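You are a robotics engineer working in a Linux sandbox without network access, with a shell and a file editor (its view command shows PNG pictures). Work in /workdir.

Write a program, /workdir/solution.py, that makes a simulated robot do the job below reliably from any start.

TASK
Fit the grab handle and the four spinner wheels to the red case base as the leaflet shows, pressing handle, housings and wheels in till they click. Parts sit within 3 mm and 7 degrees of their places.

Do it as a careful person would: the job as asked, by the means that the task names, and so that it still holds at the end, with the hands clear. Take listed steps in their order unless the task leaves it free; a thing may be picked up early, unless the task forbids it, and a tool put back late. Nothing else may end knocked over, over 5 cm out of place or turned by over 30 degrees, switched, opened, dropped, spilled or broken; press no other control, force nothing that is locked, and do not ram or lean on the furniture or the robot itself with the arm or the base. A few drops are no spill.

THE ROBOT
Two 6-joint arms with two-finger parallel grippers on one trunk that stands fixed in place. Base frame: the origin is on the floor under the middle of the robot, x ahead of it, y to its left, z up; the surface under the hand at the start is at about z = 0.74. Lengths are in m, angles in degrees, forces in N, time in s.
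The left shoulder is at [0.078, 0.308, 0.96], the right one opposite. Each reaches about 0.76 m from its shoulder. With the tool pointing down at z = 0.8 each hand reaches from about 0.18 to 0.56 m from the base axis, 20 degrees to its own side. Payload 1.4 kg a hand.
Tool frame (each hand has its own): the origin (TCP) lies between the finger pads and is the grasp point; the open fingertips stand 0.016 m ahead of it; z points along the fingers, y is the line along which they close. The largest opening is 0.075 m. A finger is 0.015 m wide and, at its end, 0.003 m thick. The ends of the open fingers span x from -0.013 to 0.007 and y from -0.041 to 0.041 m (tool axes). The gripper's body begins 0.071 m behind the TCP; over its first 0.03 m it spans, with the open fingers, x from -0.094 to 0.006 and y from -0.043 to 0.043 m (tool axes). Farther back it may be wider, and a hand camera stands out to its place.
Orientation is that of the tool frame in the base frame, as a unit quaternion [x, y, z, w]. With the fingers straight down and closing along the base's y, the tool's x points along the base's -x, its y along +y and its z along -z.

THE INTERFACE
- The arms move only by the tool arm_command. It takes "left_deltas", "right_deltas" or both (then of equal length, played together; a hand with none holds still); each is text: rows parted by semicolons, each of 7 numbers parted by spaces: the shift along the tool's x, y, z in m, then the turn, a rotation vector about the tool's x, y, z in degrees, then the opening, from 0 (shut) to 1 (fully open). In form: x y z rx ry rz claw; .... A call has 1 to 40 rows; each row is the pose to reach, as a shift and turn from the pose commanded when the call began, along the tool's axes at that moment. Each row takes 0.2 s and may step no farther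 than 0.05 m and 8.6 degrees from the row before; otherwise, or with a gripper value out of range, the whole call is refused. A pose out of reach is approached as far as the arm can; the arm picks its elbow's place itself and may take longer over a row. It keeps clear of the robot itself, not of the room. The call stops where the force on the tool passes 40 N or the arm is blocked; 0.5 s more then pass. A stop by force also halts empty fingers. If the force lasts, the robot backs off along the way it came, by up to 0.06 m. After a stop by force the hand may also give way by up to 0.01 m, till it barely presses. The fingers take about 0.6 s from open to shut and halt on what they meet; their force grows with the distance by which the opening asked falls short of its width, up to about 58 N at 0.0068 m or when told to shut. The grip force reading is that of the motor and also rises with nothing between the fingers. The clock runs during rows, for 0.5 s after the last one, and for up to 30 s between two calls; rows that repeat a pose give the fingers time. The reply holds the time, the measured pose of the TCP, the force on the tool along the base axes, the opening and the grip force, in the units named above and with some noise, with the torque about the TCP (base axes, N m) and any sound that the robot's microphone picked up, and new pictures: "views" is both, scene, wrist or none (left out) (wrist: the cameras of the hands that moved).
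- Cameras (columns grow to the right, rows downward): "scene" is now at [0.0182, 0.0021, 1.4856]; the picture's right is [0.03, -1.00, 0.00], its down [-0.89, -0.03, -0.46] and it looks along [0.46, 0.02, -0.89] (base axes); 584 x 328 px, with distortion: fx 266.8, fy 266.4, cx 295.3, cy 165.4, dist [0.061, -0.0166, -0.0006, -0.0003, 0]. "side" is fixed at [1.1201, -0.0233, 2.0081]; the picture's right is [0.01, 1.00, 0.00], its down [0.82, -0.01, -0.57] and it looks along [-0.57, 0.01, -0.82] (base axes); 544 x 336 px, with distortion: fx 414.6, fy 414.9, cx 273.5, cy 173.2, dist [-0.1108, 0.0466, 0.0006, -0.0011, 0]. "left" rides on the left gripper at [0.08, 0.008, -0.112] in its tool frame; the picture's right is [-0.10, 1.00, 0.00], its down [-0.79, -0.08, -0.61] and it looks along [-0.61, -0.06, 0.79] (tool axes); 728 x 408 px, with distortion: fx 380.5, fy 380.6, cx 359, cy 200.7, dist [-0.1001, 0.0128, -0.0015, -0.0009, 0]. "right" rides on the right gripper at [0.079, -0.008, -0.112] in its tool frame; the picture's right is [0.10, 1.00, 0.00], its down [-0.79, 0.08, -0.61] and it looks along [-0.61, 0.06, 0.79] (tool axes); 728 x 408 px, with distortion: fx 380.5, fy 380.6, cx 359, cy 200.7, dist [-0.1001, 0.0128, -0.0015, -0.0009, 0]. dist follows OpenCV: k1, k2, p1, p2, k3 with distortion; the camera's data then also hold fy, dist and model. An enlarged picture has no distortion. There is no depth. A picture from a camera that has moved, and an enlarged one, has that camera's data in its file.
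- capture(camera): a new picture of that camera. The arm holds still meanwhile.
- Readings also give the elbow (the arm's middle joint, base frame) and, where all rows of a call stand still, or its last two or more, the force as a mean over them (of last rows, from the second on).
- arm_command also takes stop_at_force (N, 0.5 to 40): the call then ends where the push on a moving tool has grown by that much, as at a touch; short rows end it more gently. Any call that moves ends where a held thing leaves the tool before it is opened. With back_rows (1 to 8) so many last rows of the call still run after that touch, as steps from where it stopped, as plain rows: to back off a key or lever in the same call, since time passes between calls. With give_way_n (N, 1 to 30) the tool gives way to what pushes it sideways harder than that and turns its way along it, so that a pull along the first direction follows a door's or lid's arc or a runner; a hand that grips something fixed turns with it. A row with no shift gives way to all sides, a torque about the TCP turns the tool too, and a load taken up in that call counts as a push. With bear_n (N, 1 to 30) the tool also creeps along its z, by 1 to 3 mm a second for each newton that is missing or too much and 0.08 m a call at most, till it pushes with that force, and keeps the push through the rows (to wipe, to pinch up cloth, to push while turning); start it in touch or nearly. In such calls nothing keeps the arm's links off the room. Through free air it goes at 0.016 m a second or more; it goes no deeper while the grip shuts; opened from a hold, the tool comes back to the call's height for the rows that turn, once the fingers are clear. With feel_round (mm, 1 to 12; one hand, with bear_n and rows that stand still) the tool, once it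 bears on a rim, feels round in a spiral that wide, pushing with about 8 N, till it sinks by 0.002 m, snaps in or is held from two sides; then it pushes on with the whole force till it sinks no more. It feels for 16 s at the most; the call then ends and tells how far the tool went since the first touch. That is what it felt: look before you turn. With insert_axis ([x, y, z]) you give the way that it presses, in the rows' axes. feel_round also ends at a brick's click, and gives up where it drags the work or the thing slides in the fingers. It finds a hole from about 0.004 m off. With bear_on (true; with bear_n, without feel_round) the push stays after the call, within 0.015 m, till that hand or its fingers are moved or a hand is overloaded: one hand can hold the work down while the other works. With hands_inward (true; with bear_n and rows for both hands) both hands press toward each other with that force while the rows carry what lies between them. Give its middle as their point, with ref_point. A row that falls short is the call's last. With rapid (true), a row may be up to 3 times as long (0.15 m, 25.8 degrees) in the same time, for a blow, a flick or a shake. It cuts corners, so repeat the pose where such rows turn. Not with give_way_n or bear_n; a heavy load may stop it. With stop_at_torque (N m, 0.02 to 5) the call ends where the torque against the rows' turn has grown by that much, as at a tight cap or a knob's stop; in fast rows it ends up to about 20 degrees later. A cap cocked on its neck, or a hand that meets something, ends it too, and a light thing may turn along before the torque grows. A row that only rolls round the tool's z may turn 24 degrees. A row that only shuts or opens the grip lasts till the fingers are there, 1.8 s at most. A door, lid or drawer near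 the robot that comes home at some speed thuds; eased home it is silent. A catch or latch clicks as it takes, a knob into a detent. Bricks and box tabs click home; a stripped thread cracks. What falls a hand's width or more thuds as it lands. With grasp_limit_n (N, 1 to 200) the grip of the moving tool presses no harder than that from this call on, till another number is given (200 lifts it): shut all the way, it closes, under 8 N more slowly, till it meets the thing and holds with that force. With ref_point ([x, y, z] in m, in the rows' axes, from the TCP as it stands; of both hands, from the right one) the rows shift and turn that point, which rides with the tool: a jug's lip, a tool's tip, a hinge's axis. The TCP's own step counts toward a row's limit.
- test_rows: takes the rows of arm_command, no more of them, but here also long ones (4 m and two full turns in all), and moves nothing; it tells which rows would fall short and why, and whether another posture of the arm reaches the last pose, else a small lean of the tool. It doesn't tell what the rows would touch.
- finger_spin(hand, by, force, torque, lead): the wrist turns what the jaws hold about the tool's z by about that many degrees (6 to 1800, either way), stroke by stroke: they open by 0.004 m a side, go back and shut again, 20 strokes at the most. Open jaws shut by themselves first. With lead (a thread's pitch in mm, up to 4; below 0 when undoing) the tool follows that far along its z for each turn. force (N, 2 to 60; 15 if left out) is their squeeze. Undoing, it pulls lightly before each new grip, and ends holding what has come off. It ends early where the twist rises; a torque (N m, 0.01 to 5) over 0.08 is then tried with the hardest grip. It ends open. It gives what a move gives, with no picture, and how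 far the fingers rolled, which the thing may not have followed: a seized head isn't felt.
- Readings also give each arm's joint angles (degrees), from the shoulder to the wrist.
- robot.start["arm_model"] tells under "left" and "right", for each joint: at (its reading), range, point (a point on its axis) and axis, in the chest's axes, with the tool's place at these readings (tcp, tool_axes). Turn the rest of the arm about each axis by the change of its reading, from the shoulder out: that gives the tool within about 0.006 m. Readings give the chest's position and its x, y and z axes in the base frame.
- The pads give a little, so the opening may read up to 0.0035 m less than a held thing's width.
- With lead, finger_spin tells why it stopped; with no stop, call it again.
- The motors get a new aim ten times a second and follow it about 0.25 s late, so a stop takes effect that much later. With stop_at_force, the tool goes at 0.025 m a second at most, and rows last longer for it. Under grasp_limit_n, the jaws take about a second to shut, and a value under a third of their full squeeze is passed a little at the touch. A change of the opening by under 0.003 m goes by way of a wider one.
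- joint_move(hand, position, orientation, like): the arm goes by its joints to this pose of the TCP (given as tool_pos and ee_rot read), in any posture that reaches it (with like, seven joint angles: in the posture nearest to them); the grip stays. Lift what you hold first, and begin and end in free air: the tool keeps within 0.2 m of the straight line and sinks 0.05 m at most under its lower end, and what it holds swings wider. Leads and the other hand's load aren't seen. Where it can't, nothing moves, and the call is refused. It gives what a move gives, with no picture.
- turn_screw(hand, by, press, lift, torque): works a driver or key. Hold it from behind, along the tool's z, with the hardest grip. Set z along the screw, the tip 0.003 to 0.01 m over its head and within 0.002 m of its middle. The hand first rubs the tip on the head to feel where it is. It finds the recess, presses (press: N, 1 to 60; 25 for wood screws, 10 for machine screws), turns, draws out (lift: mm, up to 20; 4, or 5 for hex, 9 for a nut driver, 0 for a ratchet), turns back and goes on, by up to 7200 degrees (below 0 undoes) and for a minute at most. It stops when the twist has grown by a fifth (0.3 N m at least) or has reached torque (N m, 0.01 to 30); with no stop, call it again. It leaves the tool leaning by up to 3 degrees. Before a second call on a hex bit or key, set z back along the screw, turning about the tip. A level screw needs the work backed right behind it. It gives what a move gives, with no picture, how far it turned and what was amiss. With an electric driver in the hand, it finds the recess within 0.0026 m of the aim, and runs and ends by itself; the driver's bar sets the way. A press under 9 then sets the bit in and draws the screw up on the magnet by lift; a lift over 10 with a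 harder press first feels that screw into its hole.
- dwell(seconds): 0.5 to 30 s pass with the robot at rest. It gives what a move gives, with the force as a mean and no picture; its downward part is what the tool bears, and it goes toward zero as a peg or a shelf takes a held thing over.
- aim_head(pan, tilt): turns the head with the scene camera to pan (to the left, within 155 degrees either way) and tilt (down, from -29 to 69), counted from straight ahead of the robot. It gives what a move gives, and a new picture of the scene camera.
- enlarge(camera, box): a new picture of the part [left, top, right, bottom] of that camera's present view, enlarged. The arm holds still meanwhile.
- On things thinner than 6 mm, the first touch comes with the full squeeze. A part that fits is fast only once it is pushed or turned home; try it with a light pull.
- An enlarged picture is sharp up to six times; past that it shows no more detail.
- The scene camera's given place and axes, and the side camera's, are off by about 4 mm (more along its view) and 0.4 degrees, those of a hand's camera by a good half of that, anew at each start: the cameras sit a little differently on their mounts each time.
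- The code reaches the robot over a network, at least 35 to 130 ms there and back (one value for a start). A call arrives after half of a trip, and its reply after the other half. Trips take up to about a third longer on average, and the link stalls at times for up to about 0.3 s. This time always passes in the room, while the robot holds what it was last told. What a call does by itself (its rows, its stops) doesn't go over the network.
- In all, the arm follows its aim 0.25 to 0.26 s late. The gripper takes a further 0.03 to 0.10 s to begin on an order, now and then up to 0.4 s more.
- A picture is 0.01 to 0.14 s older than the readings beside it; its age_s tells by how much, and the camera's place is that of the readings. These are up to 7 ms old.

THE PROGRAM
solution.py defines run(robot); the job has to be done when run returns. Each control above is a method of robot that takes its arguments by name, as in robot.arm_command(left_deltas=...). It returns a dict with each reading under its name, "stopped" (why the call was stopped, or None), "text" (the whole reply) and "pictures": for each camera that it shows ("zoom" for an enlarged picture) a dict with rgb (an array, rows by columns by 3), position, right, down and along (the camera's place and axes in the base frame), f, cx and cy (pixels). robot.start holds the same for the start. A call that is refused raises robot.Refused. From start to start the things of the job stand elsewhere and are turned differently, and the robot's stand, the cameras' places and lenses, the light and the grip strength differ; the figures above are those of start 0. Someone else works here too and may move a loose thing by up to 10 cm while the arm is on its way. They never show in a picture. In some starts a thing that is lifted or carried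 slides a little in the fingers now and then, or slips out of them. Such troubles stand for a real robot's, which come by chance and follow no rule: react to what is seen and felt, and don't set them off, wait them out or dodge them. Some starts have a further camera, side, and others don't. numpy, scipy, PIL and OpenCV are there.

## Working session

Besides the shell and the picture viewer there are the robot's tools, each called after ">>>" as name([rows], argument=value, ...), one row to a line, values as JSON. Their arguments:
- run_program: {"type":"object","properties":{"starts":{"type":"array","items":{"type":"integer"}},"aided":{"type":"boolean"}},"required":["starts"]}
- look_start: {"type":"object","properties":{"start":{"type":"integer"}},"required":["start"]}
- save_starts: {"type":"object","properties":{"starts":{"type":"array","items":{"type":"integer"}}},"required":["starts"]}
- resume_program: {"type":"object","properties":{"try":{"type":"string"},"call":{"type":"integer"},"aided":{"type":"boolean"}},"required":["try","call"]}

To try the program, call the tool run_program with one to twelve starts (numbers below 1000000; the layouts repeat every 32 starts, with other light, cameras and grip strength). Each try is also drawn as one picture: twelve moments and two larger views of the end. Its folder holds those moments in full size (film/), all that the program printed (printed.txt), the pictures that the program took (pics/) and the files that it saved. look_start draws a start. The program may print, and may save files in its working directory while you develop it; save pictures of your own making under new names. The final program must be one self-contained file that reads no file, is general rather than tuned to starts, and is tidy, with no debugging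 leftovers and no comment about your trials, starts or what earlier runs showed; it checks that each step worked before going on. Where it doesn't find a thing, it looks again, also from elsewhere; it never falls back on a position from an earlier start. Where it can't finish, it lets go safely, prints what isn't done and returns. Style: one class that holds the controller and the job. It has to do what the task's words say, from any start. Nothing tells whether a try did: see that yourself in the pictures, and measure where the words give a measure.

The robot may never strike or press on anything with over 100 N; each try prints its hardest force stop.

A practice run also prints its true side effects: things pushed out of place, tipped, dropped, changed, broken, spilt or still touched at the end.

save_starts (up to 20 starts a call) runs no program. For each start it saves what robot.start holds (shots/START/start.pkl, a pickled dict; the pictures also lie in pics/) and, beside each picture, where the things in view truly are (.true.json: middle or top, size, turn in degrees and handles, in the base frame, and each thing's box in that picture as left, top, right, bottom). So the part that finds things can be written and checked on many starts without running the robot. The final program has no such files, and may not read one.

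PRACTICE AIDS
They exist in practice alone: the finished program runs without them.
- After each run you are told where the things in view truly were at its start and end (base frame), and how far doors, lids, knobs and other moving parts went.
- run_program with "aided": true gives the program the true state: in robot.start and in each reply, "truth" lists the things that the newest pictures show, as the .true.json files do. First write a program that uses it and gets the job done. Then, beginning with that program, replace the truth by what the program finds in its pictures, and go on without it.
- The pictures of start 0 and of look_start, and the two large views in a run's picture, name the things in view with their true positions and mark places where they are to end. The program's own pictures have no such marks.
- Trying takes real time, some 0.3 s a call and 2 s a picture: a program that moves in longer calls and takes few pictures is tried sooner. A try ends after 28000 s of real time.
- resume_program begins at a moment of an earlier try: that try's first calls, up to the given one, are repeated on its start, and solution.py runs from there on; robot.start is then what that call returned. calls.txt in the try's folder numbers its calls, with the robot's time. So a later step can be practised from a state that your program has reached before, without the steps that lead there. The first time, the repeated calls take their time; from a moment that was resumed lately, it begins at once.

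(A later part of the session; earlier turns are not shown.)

View /workdir/runs/042_start107/film.png

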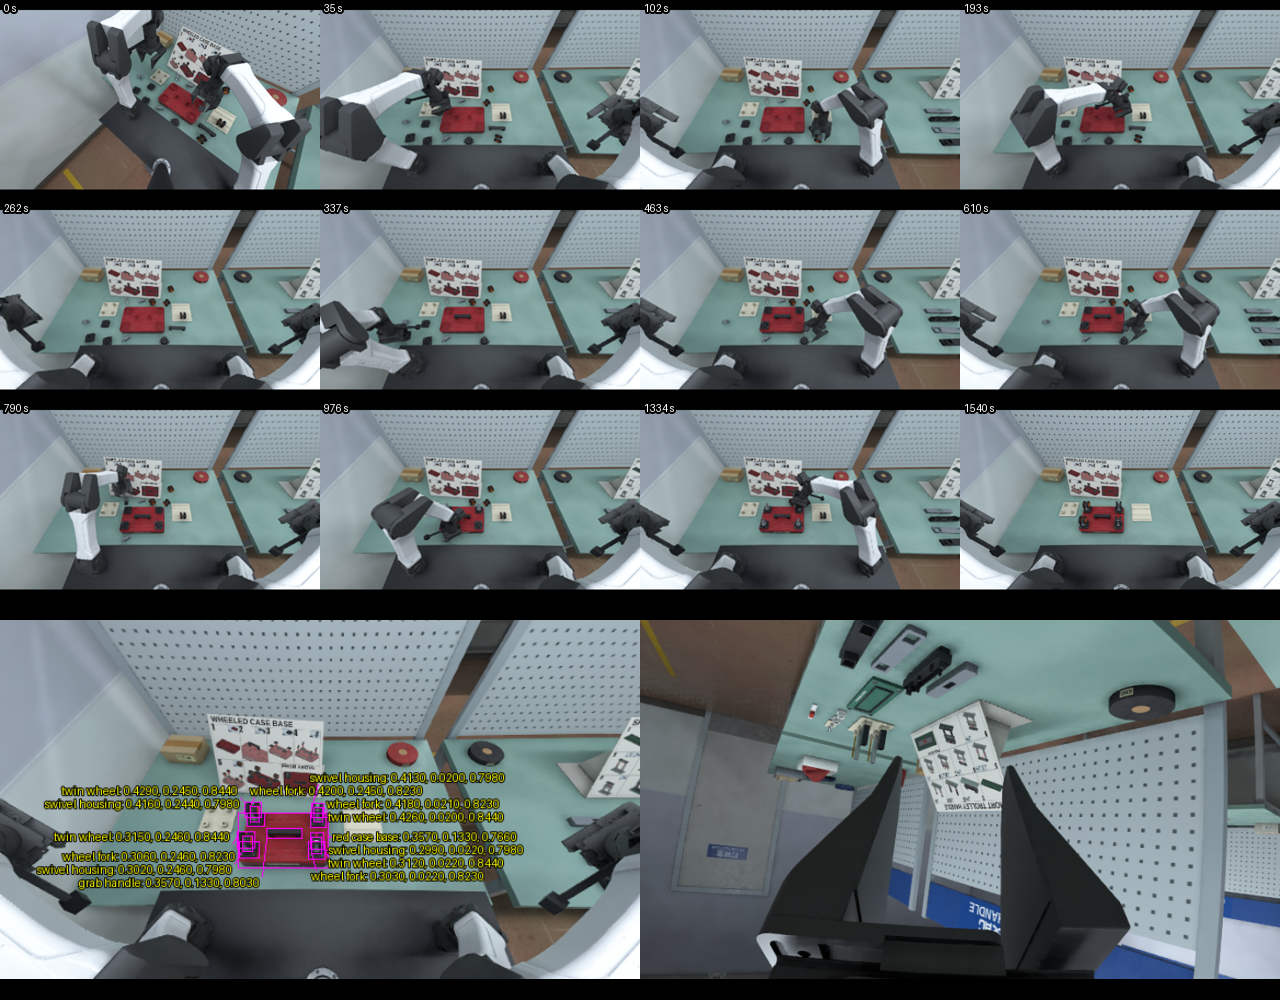

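```bash
cd /workdir; sed -n 1,560p solution.py
```

```text
"""Fits the grab handle and the four spinner wheels to the red case base.

The head camera surveys the table, a planner picks hand, grip and, where one grip won't do, a place to set the
part down between, and the hand's camera guides each grip and each fit. A filter learns the arms' errors on the way.

Poses are 4 x 4 matrices in m; a twist is a shift and a rotation vector in a pose's own axes.
Shapes are drawn up in mm. The base's x runs along its long side, its label faces -y.
"""
from contextlib import suppress
from functools import partial
from itertools import product
from types import SimpleNamespace as Record

import cv2
import numpy as np
from numpy.linalg import inv, norm
from scipy.ndimage import gaussian_filter1d
from scipy.spatial.transform import Rotation

MM, DEG = 0.001, np.pi / 180
TABLE_Z = 0.74
X_AXIS, Y_AXIS, Z_AXIS = np.eye(3)


# ---------------------------------------------------------------- poses

def about(axis, angle):
    c, s, i, j = np.cos(angle), np.sin(angle), (axis + 1) % 3, (axis + 2) % 3
    R = np.zeros(np.shape(angle) + (3, 3))
    R[..., axis, axis], R[..., i, i], R[..., j, j], R[..., j, i], R[..., i, j] = 1, c, c, s, -s
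    return R


rx, ry, rz = (partial(about, axis) for axis in range(3))


def turn(vector):
    return cv2.Rodrigues(np.array(vector, float))[0]


def rotvec(R):
    return Rotation.from_matrix(R).as_rotvec()


def aligning(a, b):
    """The least turn that takes direction a to direction b."""
    return Rotation.align_vectors([b], [a])[0].as_matrix()


def pose(R=np.eye(3), p=(0, 0, 0)):
    T = np.zeros(np.broadcast_shapes(np.shape(R)[:-2], np.shape(p)[:-1]) + (4, 4))
    T[..., :3, :3], T[..., :3, 3], T[..., 3, 3] = R, p, 1
    return T


def apply(T, points):
    return points @ T[..., :3, :3].swapaxes(-1, -2) + (T[:3, 3] if T.ndim == 2 else T[:, None, :3, 3])


def nudge(T, twist):
    return T @ pose(turn(twist[3:]), twist[:3])


def twist_to(A, B):
    D = inv(A) @ B
    return np.concatenate([D[..., :3, 3], rotvec(D[..., :3, :3])], axis=-1)


def shifted(T, shift):
    return pose(p=shift) @ T


def raised(T, height):
    return shifted(T, (0, 0, height))


def backed(T, distance):
    return T @ pose(p=(0, 0, -distance))


def turned_about(T, point, R):
    return pose(R, point) @ pose(p=-point) @ T


def yaw_between(A, B):
    return rotvec(B[:3, :3] @ A[:3, :3].T)[2]


def unit(v):
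    return v / np.maximum(norm(v, axis=-1, keepdims=True), 1e-12)


def ramp(x, zero, one):
    return np.clip((x - zero) / (one - zero), 0, 1)


def spread(shift, angle, frame=np.eye(4)):
    """Covariance of a twist whose parts scatter so much in the axes of a frame."""
    R = frame[:3, :3]
    carry = np.block([[R, np.cross(frame[:3, 3], R.T).T], [np.zeros((3, 3)), R]])
    return carry @ np.diag(np.r_[np.ones(3) * shift, np.ones(3) * angle] ** 2) @ carry.T


def level_spread(T, shift, height, tilt, yaw):
    """Covariance of the twist of a thing at T that scatters so much along and off the table."""
    return spread((shift, shift, height), (tilt, tilt, yaw), pose(T[:3, :3].T))


# ---------------------------------------------------------------- the arms

SIDE = {'left': 1.0, 'right': -1.0}
UPPER_ARM, FOREARM, FOREARM_BEND = 0.264, float(np.hypot(0.245, 0.06)), float(np.arctan2(0.06, 0.245))
JOINT_RANGE = np.radians([[-148, 148], [-88, 118], [14, 175], [-88, 88], [-88, 88], [-118, 118]])
STRETCHED = 26 * DEG
FLANGE = pose([[0, 0, 1], [0, 1, 0], [-1, 0, 0]], (0.1663, 0, -0.044))


def arm_chain(hand, q):
    """The tool's pose, and the places and axes of the six joints."""
    R1 = rz(q[..., 0])
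    R2 = R1 @ ry(q[..., 1])
    R3 = R2 @ ry(q[..., 2] - np.pi / 2)
    R4 = R3 @ ry(q[..., 3])
    R6 = R4 @ rz(q[..., 4]) @ rx(q[..., 5])
    links = np.broadcast_arrays((0.06, 0.3 * SIDE[hand], 0.96), 0.02 * R1[..., 0], UPPER_ARM * R2[..., 2],
                                R3 @ (0.245, 0, 0.06), 0.074 * R4[..., 0], 0)
    places = np.cumsum(links, axis=0)
    axes = np.array([R1[..., 2], R1[..., 1], R1[..., 1], R1[..., 1], R4[..., 2], R6[..., 0]])
    return pose(R6, places[5]) @ FLANGE, places, axes


def tool_pose(hand, q):
    return arm_chain(hand, q)[0]


def jacobian(hand, q, point):
    """Shift of a point of the tool, and the tool's turn, for each joint (robot's axes)."""
    T, places, axes = arm_chain(hand, q)
    return np.c_[np.cross(axes, apply(T, point) - places), axes].T


def joints_for(hand, T):
    """Joint angles that give a tool pose, their ranges aside; where it is too far, the arm stretches toward it."""
    wrist = T @ inv(FLANGE)
    x, y, z = np.moveaxis(wrist[..., :3, 3] - (0.06, 0.3 * SIDE[hand], 0.96), -1, 0)
    swing = np.arctan2(y, x)
    M = rz(-swing) @ wrist[..., :3, :3]
    pitch = np.arctan2(-M[..., 2, 0], M[..., 0, 0])
    out, up = np.hypot(x, y) - 0.02 - 0.074 * np.cos(pitch), z + 0.074 * np.sin(pitch)
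    fold = (out ** 2 + up ** 2 - UPPER_ARM ** 2 - FOREARM ** 2) / (2 * UPPER_ARM * FOREARM)
    bend = np.arccos(np.clip(fold, -1, np.cos(STRETCHED - FOREARM_BEND)))
    shoulder = np.arctan2(out, up) - np.arctan2(FOREARM * np.sin(bend), UPPER_ARM + FOREARM * np.cos(bend))
    elbow = bend + FOREARM_BEND
    return np.stack([swing, shoulder, elbow, pitch - shoulder - elbow + np.pi / 2,
                     np.arcsin(np.clip(M[..., 1, 0], -1, 1)), np.arctan2(-M[..., 1, 2], M[..., 1, 1])], axis=-1)


def joint_room(q):
    """How far the joint nearest to the end of its range is from it; below 0 for angles the arm can't take."""
    return np.minimum(q - JOINT_RANGE[:, 0], JOINT_RANGE[:, 1] - q).min(axis=-1)


def straight_line(A, B, pace):
    twist = twist_to(A, B)
    count = int(max(norm(twist[:3]) / pace, norm(twist[3:]) / (6 * DEG))) + 1
    return np.array([nudge(A, twist * k / count) for k in range(1, count + 1)])


def joint_line(hand, start, end, pace):
    """Joint angles from start to end, in steps that shift the tool by pace at most and turn it by 7 degrees."""
    poses = tool_pose(hand, np.linspace(start, end, 13))
    steps = norm(twist_to(poses[:-1], poses[1:]).reshape(-1, 2, 3), axis=2) / (pace, 7 * DEG)
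    return np.linspace(start, end, int(12 * steps.max()) + 2)[1:]


def paced(hand, start, aims, pace=0.046):
    return np.vstack([joint_line(hand, a, b, pace) for a, b in zip([start, *aims], aims)])


# ---------------------------------------------------------------- shapes

DARK, STEEL, RED, ORANGE, CREAM, GREEN, ANY = range(7)
ALONG_X = np.array([[0, 0, 1.0], [1, 0, 0], [0, 1, 0]])
CORNERS = np.array([[1, 1], [-1, 1], [-1, -1], [1, -1]])


def oblong(z, width, depth, radius=0.0, x=0.0, y=0.0, steps=4):
    angle = np.arange(4)[:, None] * np.pi / 2 + (np.linspace(0, np.pi / 2, steps + 1) if radius else np.zeros(1))
    corner = CORNERS * [width / 2 - radius, depth / 2 - radius] + [x, y]
    flat = (corner[:, None] + radius * np.dstack([np.cos(angle), np.sin(angle)])).reshape(-1, 2)
    return np.c_[flat, np.full(len(flat), z)]


def circle(z, diameter, x=0.0, y=0.0, steps=32):
    angle = np.arange(steps) * 2 * np.pi / steps
    return np.c_[x + diameter / 2 * np.cos(angle), y + diameter / 2 * np.sin(angle), np.full(steps, z)]


def loft(rings, colours, rooted=False, axes=np.eye(3)):
    """The skin over a row of rings; a rooted one grows out of another skin.

    An edge is a row of: start, end, the normals and colours to its left and right, whether it is a root.
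    """
    P = np.array(rings) @ axes.T * MM
    Q = np.roll(P, -1, axis=1)
    k, n = P.shape[:2]
    side = unit(np.cross(Q[1:] - P[:-1], P[1:] - Q[:-1]))
    caps = unit(np.cross(P, Q).sum(axis=1))
    normal = np.concatenate([np.tile(caps[0] * (1 if rooted else -1), (1, n, 1)), side, np.tile(caps[-1], (1, n, 1))])
    colour = np.broadcast_to(np.array(colours)[..., None], (k + 1, n))
    faces = [np.stack([P[:-1], Q[:-1], Q[1:]], axis=2), np.stack([P[:-1], Q[1:], P[1:]], axis=2),
             np.stack([np.tile(P[-1, 0], (n - 2, 1)), P[-1, 1:-1], P[-1, 2:]], axis=1)]
    if not rooted:
        faces.append(np.stack([np.tile(P[0, 0], (n - 2, 1)), P[0, 2:], P[0, 1:-1]], axis=1))
    root = np.zeros((k, n, 1))
    root[0] = rooted
    around = np.dstack([P, Q, normal[1:], normal[:-1], colour[1:], colour[:-1], root])
    upward = np.dstack([P[:-1], P[1:], np.roll(side, 1, axis=1), side, colour[1:-1], colour[1:-1], root[1:]])
    return Record(faces=np.vstack([f.reshape(-1, 3, 3) for f in faces]), hulls=[P.reshape(-1, 3)],
                  edges=np.vstack([around.reshape(-1, 15), upward.reshape(-1, 15)]))


def solid(*shapes):
    return Record(faces=np.vstack([s.faces for s in shapes]), edges=np.vstack([s.edges for s in shapes]),
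                  hulls=[hull for s in shapes for hull in s.hulls])


def moved(shape, T):
    e, R = shape.edges, T[:3, :3]
    edges = np.c_[apply(T, e[:, :3]), apply(T, e[:, 3:6]), e[:, 6:9] @ R.T, e[:, 9:12] @ R.T, e[:, 12:]]
    return Record(faces=apply(T, shape.faces), edges=edges, hulls=[apply(T, hull) for hull in shape.hulls])


def surface(shape, spacing=1.2 * MM):
    """Points strewn over a shape's faces."""
    F, chance = shape.faces, np.random.default_rng(0)
    area = norm(np.cross(F[:, 1] - F[:, 0], F[:, 2] - F[:, 0]), axis=1) / 2
    face = chance.choice(len(F), int(area.sum() / spacing ** 2), p=area / area.sum())
    return np.einsum('ij,ijk->ik', chance.dirichlet(np.ones(3), len(face)), F[face])


def base_shape():
    def socket(x, y, width, depth, wall, radius):
        rim = [oblong(z, width + 2 * wall, depth + 2 * wall, radius, x, y) for z in (44, 53)]
        well = [oblong(z, width + flare, depth + flare, 0.3, x, y) for z, flare in ((53, 3), (51.5, 0), (44.05, 0))]
        return loft(rim + well, RED, True)
    body = [oblong(z, 300 - 2 * inset, 190 - 2 * inset, 22 - inset, steps=6)
            for z, inset in ((5.7, 0), (38, 0), (44, 5))]
    return solid(loft([oblong(z, 302, 192, 23, steps=6) for z in (0, 5.7)], DARK), loft(body, RED, True),
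                 *[socket(x, y, 36.6, 36.6, 6.1, 5.3) for x, y in CORNERS * (112, 57)],
                 *[socket(x, 0, 14.6, 18.6, 4.1, 3.4) for x in (-45, 45)],
                 *[loft([oblong(z, 156, 7, 0, 0, y) for z in (44, 44.6)], RED, True)
                   for y in (-65.5, -44.5, 44.5, 65.5)])


def handle_shape():
    bar = [oblong(z, 116 - 2 * inset, 22 - 2 * inset, 8 - inset)
           for z, inset in ((15.7, 2.5), (18, 0), (24.7, 0), (27.7, 2.7))]
    return solid(loft(bar, DARK),
                 *[loft([oblong(z, 13.8, 17.8, 1, x, steps=2) for z in (-9, 0)], DARK) for x in (-45, 45)],
                 *[loft([oblong(z, 17.8, 22, 2.7, x, steps=2) for z in (0, 17)], DARK) for x in (-45, 45)])


def housing_shape():
    dome = [circle(z, d) for z, d in ((7.8, 42.1), (18.9, 28.6), (18.9, 13.6), (17.4, 10.7), (7.85, 10.7))]
    return solid(loft([oblong(z, 35.8, 35.8, 2) for z in (-9, 0)], DARK),
                 loft([oblong(z, 54, 54, 9) for z in (0, 7.8)], DARK), loft(dome, DARK, True),
                 *[loft([circle(z, 4.6, x, y, 12) for z in (7.8, 8.5)], ANY, True) for x, y in CORNERS * 20.1])


def fork_shape():
    profile = np.array([(-13.4, 5), (13.1, 5), (23.9, 22.7), (23.9, 28.6), (0.75, 28.6), (-13.4, 10)])
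    prongs = [[oblong(28.6, 13, 6.3, 0, 0, y), oblong(36.1, 13, 6.3, 0, 0, y), oblong(39.6, 9.5, 2.05, 0, 0, y + lean)]
              for y, lean in ((5.65, -0.3), (20.15, 0.3))]
    return solid(loft([circle(z, d, steps=20) for z, d in ((-18.5, 7.4), (-17.2, 10), (0, 10))], STEEL),
                 loft([circle(z, 29.2) for z in (0, 5)], STEEL),
                 loft([np.c_[profile, np.full(6, x)] for x in (-6.5, 6.5)], STEEL, axes=ALONG_X),
                 *[loft(rings, STEEL, True) for rings in prongs])


def wheel_shape():
    disc = [circle(x, d) for x, d in ((7.2, 34.8), (7.2, 46.7), (8.5, 50), (18, 50), (19.3, 46.7), (19.3, 34.6),
                                      (19.3, 30.2), (17.3, 29.2))]
    colours = [ORANGE] + [DARK] * 5 + [ORANGE] * 3
    return solid(loft(disc, colours, axes=ALONG_X), loft(disc, colours, axes=rz(np.pi) @ ALONG_X),
                 loft([circle(x, 7, steps=12) for x in (-7.2, 7.2)], ANY, axes=ALONG_X))


def fork_stand_shape():
    peg = ((6, 21.5), (24.5, 21.5), (24.5, 10.6), (6.05, 10.6))
    return solid(loft([oblong(z, 124, 124, 2, steps=2) for z in (0, 6)], [ANY, ANY, CREAM]),
                 *[loft([circle(z, d, x, y, 16) for z, d in peg], ANY, True) for x, y in CORNERS * 34])


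def wheel_stand_shape():
    return solid(loft([oblong(z, 144, 152, 2, steps=2) for z in (0, 6)], [ANY, ANY, CREAM]),
                 *[loft([oblong(z, 132, 4, 0, 0, y) for z in (6, 10)], ANY, True) for y in (-61, -27, 27, 61)])


def leaflet_shape():
    return loft([oblong(z, 2, 420, 0, z * np.tan(30 * DEG)) for z in (0, 257)], ANY)


FINGER = ((-66, -62, 12, 25), (-51, -48, 12.2, 17.8), (-13.5, -26.6, 8.5, 6.5), (6.6, -12.9, 6.9, 4.3),
          (16, -3.7, 6.6, 2.9))


def finger_shape(opening, pad=0.0):
    """Both fingers in the tool's axes; a section of FINGER is z, the back's and the front's x, the thickness."""
    return solid(*[loft([oblong(z + pad * (z > 10), front - back + 2 * pad, thick + 2 * pad, 0, (front + back) / 2,
                                side * (opening / MM + thick) / 2) for z, back, front, thick in FINGER], DARK, True)
                   for side in (1, -1)])


# ---------------------------------------------------------------- the kinds of things

FULL_OPENING = 0.075
LEAST_PLAY = 3 * MM
WIDEST_GRIP = FULL_OPENING - 2 * LEAST_PLAY
PADS = pose(p=(0, 0, 0.009))
AROUND = np.radians(np.arange(0, 360, 15))


def thing(name, shape, colours, downs=((0, 0, -1),), yaws=AROUND, top=0):
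    """downs are the ways in which it can rest, the likeliest first; top is the height at which parts can lie on it.

    Its rest poses are centred over the origin.
    """
    corners = np.vstack(shape.hulls)
    middle = (corners.min(axis=0) + corners.max(axis=0)) / 2
    rests = []
    for down in downs:
        R = aligning(down, -Z_AXIS)
        rests.append(pose(rz(yaws)) @ pose(R, (*-(R @ middle)[:2], -(corners @ R[2]).min())))
    return Record(name=name, shape=shape, colours=list(colours), count=1, middle=middle, rests=np.array(rests),
                  top=top * MM, points=surface(shape), extent=np.ptp(corners, axis=0),
                  size=2 * norm(corners - middle, axis=1).max())


def fingers_fit(points, width):
    """Whether the fingers can shut on this width and touch nothing else of a part (points in the tool's axes)."""
    x, y, z = points.T / MM
    depths, *sections = np.transpose(FINGER)
    back, front, thick = (np.interp(z, depths, section) for section in sections)
    proud = np.abs(y) - width / 2 / MM
    within = (z < depths[-1] + 1.5) & (x > back - 1.5) & (x < front + 1.5) & (proud < thick + LEAST_PLAY / MM)
    return z.min() > -54 and not np.any(within & (proud > 0.8))


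def grips_of(kind, holds):
    """Tool poses in a part's axes. Those that its symmetries turn into one another share a sort.

    A hold is: the middle between the touched faces, their normal, their distance, how far ahead of the TCP that
    middle may lie, and the risk of holding there.
    """
    def key(T):
        return tuple(np.rint(T[:3].ravel() * 1e3 + 0.123).astype(int))
    grips, points = {}, kind.points[::2]
    for middle, normal, width, depths, risk in holds:
        frame = pose(aligning(Y_AXIS, normal), np.multiply(middle, MM))
        for angle, flip, depth in product(AROUND, (0, np.pi), depths):
            grip = backed(frame @ pose(ry(angle) @ rz(flip)), depth * MM)
            if key(grip) not in grips and fingers_fit(apply(inv(grip), points), width * MM):
                extra = 0.3 * depths.index(depth)
                grips.update({key(T): (T, width * MM, risk + extra, len(grips)) for T in kind.symmetries @ grip})
    poses, widths, risks, sorts = map(np.array, zip(*grips.values()))
    return Record(poses=poses, widths=widths, risks=risks, sorts=np.unique(sorts, return_inverse=True)[1])


def part(kind, symmetries, holds, seats, mouths, tip, catch, clicks=True, squeeze=200):
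    """mouths are the heights over its seat at which it enters something, tip is the point that enters, and catch is
    by how much that may miss for the chamfers to lead it in. squeeze limits the grip on a part that could shoot out.
    """
    kind.symmetries, kind.seats = pose(np.array(symmetries)), pose(p=np.multiply(seats, MM))
    kind.mouths, kind.tip, kind.catch, kind.clicks = np.multiply(mouths, MM), np.multiply(tip, MM), catch * MM, clicks
    kind.count, kind.grips, kind.squeeze = len(seats), grips_of(kind, holds), squeeze
    return kind


SOCKETS = np.c_[CORNERS * (112, 57), np.full(4, 53)]
AXLE = np.array([0, 12.9, 32])

BASE = thing('case base', base_shape(), [RED], yaws=AROUND / 2, top=44)
LEAFLET = thing('leaflet', leaflet_shape(), [CREAM, STEEL, DARK, RED, ORANGE], yaws=np.radians(np.arange(-50, 51, 5)))
STANDS = [thing('fork stand', fork_stand_shape(), [CREAM], yaws=AROUND[::2] / 4, top=6),
          thing('wheel stand', wheel_stand_shape(), [CREAM], yaws=AROUND / 2, top=6)]
HANDLE = part(thing('grab handle', handle_shape(), [DARK],
                    [(0, 0, -1), (0, 0.24, -0.97), (0, 1, 0), (0, 0, 1), (0.975, 0, -0.22)]),
              rz(AROUND[::12]),
              [((0, 0, 21.5), Y_AXIS, 22, (4, 9), 0), ((22, 0, 21.5), Y_AXIS, 22, (4,), 1.5),
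               ((45, 0, 19), Y_AXIS, 22, (4,), 3), ((45, 0, 6), X_AXIS, 17.8, (9,), 4),
               ((0, 0, 21.7), Z_AXIS, 12, (10,), 4)],
              [(0, 0, 53)], [9], (0, 0, -9), 1.9)
HOUSING = part(thing('swivel housing', housing_shape(), [DARK], [(0, 0, -1), (0, 0, 1), (0, 1, 0)]),
               rz(AROUND[::6]),
               [((0, 0, 4), Y_AXIS, 54, (8, 11), 0), *[((x, 0, 4), Y_AXIS, 54, (9,), 2) for x in (12, -12)]],
               SOCKETS, [9], (0, 0, -9), 1.9)
FORK = part(thing('wheel fork', fork_shape(), [STEEL],
                  [(0, 0.925, -0.379), (0.968, 0, 0.252), (-0.968, 0, 0.252),
                   (0.955, 0.291, 0.049), (-0.955, 0.291, 0.049), (0, -0.857, 0.515), (0, 0, -1)]),
            [np.eye(3)],
            [((0, 7, 19), X_AXIS, 13, (7, 10), 0), ((0, 12, 27), X_AXIS, 13, (8,), 1),
             *[((0, 11.6, z), Y_AXIS, 24.6, (10, 12), 1) for z in (32.5, 34.5)],
             *[((0, 0, 2.5), R[0], 29.2, (9, 11.5), 3) for R in rz(AROUND[:12])],
             *[((0, 0, -12), R[0], 10, (10, 12), 2) for R in rz(AROUND[:12])]],
            SOCKETS + (0, 0, 18.9), [18.5], (0, 0, -18.5), 3, clicks=False, squeeze=15)
WHEEL = part(thing('twin wheel', wheel_shape(), [DARK, ORANGE], [(0, 0, -1), (1, 0, 0)]),
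             [rx(angle) @ rz(flip) for angle in AROUND for flip in (0, np.pi)],
             [((0, 0, 0), X_AXIS, 38.6, (0, 9), 0), ((13.25, 0, 18), X_AXIS, 12.1, (8,), 5),
              ((13.25, 0, 0), Y_AXIS, 50, (6,), 3)],
             SOCKETS + (0, 0, 18.9) + AXLE, [30, 9.6], (0, 0, 0), 2.7)
PARTS = [HANDLE, HOUSING, FORK, WHEEL]
SWIVELLING = [FORK, WHEEL]

# The five places on the base where parts are stacked, and what goes on each from the bottom up.
STACK_PLACES = np.vstack([HOUSING.seats, HANDLE.seats])[:, :3, 3]
STACK_KINDS = [[HOUSING, FORK, WHEEL]] * 4 + [[HANDLE]]


def stack_of(T):
    """The stack nearest to a pose in the base's axes."""
    return norm(STACK_PLACES[:, :2] - T[:2, 3], axis=1).argmin()


def swivelled(seat, yaw):
    return turned_about(seat, STACK_PLACES[stack_of(seat)], rz(yaw))


def covers(item, point):
    """Whether a point lies over a thing that stands upright."""
    return np.all(np.abs(apply(inv(item.pose), point) - item.kind.middle)[:2] < item.kind.extent[:2] / 2)


def near(T, kind, other):
    return norm(apply(T, kind.middle) - other[:3, 3]) < kind.size / 2 + 0.07


# ---------------------------------------------------------------- fitting shapes to edges

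def make_view(picture):
    rgb = np.asarray(picture['rgb'])
    K = np.array([[picture['f'], 0, picture['cx']], [0, picture.get('fy', picture['f']), picture['cy']], [0, 0, 1.0]])
    if 'dist' in picture:
        rgb = cv2.undistort(rgb, K, np.asarray(picture['dist'], float))
    U, _, V = np.linalg.svd(np.array([picture['right'], picture['down'], picture['along']]).T)
    r, g, b = cv2.split(cv2.GaussianBlur(rgb.astype(np.float32), (0, 0), 0.6))
    tone = cv2.merge([0.35 * r + 0.5 * g + 0.15 * b, 0.7 * (r - g), 0.5 * (b - g)])
    return Record(rgb=rgb, K=K, size=np.array(rgb.shape[1::-1]), pose=pose(U @ V, picture['position']), tone=tone,
                  colours=None, screens=[])


def project(view, points):
    return points[..., :2] / np.maximum(points[..., 2:], 0.01) * view.K[[0, 1], [0, 1]] + view.K[:2, 2]


def sight(view, pixels):
    flat = (np.asarray(pixels, float) - view.K[:2, 2]) / view.K[[0, 1], [0, 1]]
    return np.concatenate([flat, np.ones(flat.shape[:-1] + (1,))], axis=-1)


def hidden(points, faces):
    """Which points lie behind a face, all in a camera's axes."""
    normal = unit(np.cross(faces[:, 1] - faces[:, 0], faces[:, 2] - faces[:, 0]))
    offset = np.sum(normal * faces[:, 0], axis=1)
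    front = offset < -1e-6
    faces, points = faces[front], points.astype(np.float32)
    behind = points @ normal[front].T.astype(np.float32) < (offset[front] - 0.2 * MM).astype(np.float32)
    for i in range(3):
        behind &= points @ np.cross(faces[:, i], faces[:, i - 1]).T.astype(np.float32) >= 0
    return behind.any(axis=1)


def edge_samples(view, shape, T, screens=(), spacing=5.0, most=1200):
    """Spots on the edges that show with the shape at T (camera's axes) behind the screens' faces."""
    e = shape.edges
    A, B = apply(T, e[:, :3]), apply(T, e[:, 3:6])
    back = -unit(A + B)
    left, right = (np.sum(e[:, k:k + 3] * (back @ T[:3, :3]), axis=1) > 0 for k in (6, 9))
    sharp = (np.sum(e[:, 6:9] * e[:, 9:12], axis=1) < 0.9) | (e[:, 12] != e[:, 13])
    outline = (left != right) & (e[:, 14] == 0)
    use = np.flatnonzero((outline | left & right & sharp) & (np.maximum(A[:, 2], B[:, 2]) > 0.03))
    depth = np.maximum(np.minimum(A[use, 2], B[use, 2]), 0.08)
    length = norm(np.cross(B[use] - A[use], back[use]), axis=1) * view.K[0, 0] / depth
    at = np.arange(spacing / 2, length.sum() - 1e-6, spacing)
    ends = np.cumsum(length)
    k = np.searchsorted(ends, at)
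    edge, share = use[k], 1 - (ends[k] - at) / length[k]
    P = A[edge] + share[:, None] * (B - A)[edge]
    pixels = project(view, P)
    keep = np.flatnonzero((P[:, 2] > 0.03) & np.all((pixels > 3) & (pixels < view.size - 4), axis=1))
    keep = keep[np.linspace(0, len(keep) - 1, min(len(keep), most)).astype(int)]
    keep = keep[~hidden(P[keep], np.vstack([apply(T, shape.faces), *screens]))]
    colours = np.c_[np.where(left, e[:, 12], ANY), np.where(right, e[:, 13], ANY)].astype(int)
    return Record(edge=edge[keep], share=share[keep], colours=colours[edge[keep]])


def edge_lines(view, shape, T, samples):
    """Where the samples show, the normals there (toward the edge's right), and their shift for a twist."""
    A, B = shape.edges[samples.edge, :3], shape.edges[samples.edge, 3:6]
    X = A + samples.share[:, None] * (B - A)
    P = apply(T, X)
    pixels = project(view, P)
    along = unit(project(view, P + 0.1 * MM * unit(B - A) @ T[:3, :3].T) - pixels)
    normal = np.c_[-along[:, 1], along[:, 0]]
    slope = np.c_[normal, -np.sum(normal * P[:, :2], axis=1) / P[:, 2]] * view.K[0, 0] / P[:, 2:] @ T[:3, :3]
    return pixels, normal, np.c_[slope, np.cross(X, slope)]


def edge_evidence(view, pixels, normal, colours, reach):
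    """For each sample and each step along its normal: how clearly a fitting edge shows, and just where."""
    steps = np.arange(-reach - 3, reach + 4, dtype=np.float32)
    tangent = np.c_[-normal[:, 1], normal[:, 0]]
    grid = (pixels[:, None] + steps[None, :, None] * normal[:, None]).astype(np.float32)
    strips = [cv2.remap(view.tone, grid + np.float32(t * tangent[:, None]), None, cv2.INTER_LINEAR,
                        borderMode=cv2.BORDER_REPLICATE) for t in (-2, 0, 2)]
    tone = sum(strips) / 3
    level = 25 + (tone[:, :-6, 0] + tone[:, 6:, 0]) / 2
    rise = norm(tone[:, 2:] - tone[:, :-2], axis=2)
    skew = norm(strips[2] - strips[0], axis=2)[:, 3:-3] / 2
    a, b, c = rise[:, 1:-3], rise[:, 2:-2], rise[:, 3:-1]
    clear = np.maximum((b - 0.8 * skew - 0.5 * np.minimum(rise[:, :-4], rise[:, 4:])) / level - 0.008, 0)
    strength = ((b > a) & (b >= c)) * clear / (clear + 0.04)
    if view.colours is not None:
        spot = np.clip(np.rint(grid).astype(int), 0, view.size - 1)
        for side, span in enumerate((spot[:, :-6], spot[:, 6:])):
            strength *= 0.25 + 0.75 * view.colours[span[..., 1], span[..., 0], colours[:, side, None]]
    place = steps[3:-3] + np.clip(0.5 * (a - c) / np.minimum(a - 2 * b + c, -1e-6), -0.5, 0.5)
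    return strength.astype(np.float32), place.astype(np.float32)


def settle_on_edges(J, strength, place, twists, mean, prior, blurs):
    """Draws each trial twist onto the edges; gives the best one, its information and its support."""
    n, width = strength.shape
    reach, rows = width // 2, np.arange(n)
    JJ = (J[:, :, None] * J[:, None, :]).reshape(n, 36)
    for blur in blurs:
        mass = gaussian_filter1d(strength, blur, axis=1, mode='constant')
        aim = gaussian_filter1d(strength * place, blur, axis=1, mode='constant') / np.maximum(mass, 1e-9)
        trust = mass / (mass + 0.1 / blur)
        for _ in range(4):
            at = np.clip(np.rint(twists @ J.T).astype(int) + reach, 0, width - 1)
            weight = trust[rows, at] * (min(1.0, 60 / n) / (0.5 * blur) ** 2)
            H = (weight @ JJ).reshape(-1, 6, 6)
            twists = np.linalg.solve(H + prior, ((weight * aim[rows, at]) @ J + prior @ mean)[..., None])[..., 0]
        at = np.clip(np.rint(twists @ J.T).astype(int) + reach, 0, width - 1)
        miss = (twists @ J.T - aim[rows, at]) / blur
        support = (trust[rows, at] * np.exp(-0.5 * np.minimum(miss ** 2, 9))).mean(axis=1)
        score = 150 * support - 0.5 * np.sum((twists - mean) @ prior * (twists - mean), axis=1)
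        order = np.argsort(-score)[:max(8, len(twists) // 2)]
        twists, H, support = twists[order], H[order], support[order]
    return twists[0], H[0], support[0]


def fit_shape(view, shape, guess, cover, screens=(), passes=3):
    """The shape's pose in the camera's axes, from a guess and that guess's covariance."""
    chance = np.random.default_rng(0)
    prior, root = inv(cover), np.linalg.cholesky(cover)
    T = guess
    for k in range(passes):
        samples = edge_samples(view, shape, T, screens)
```

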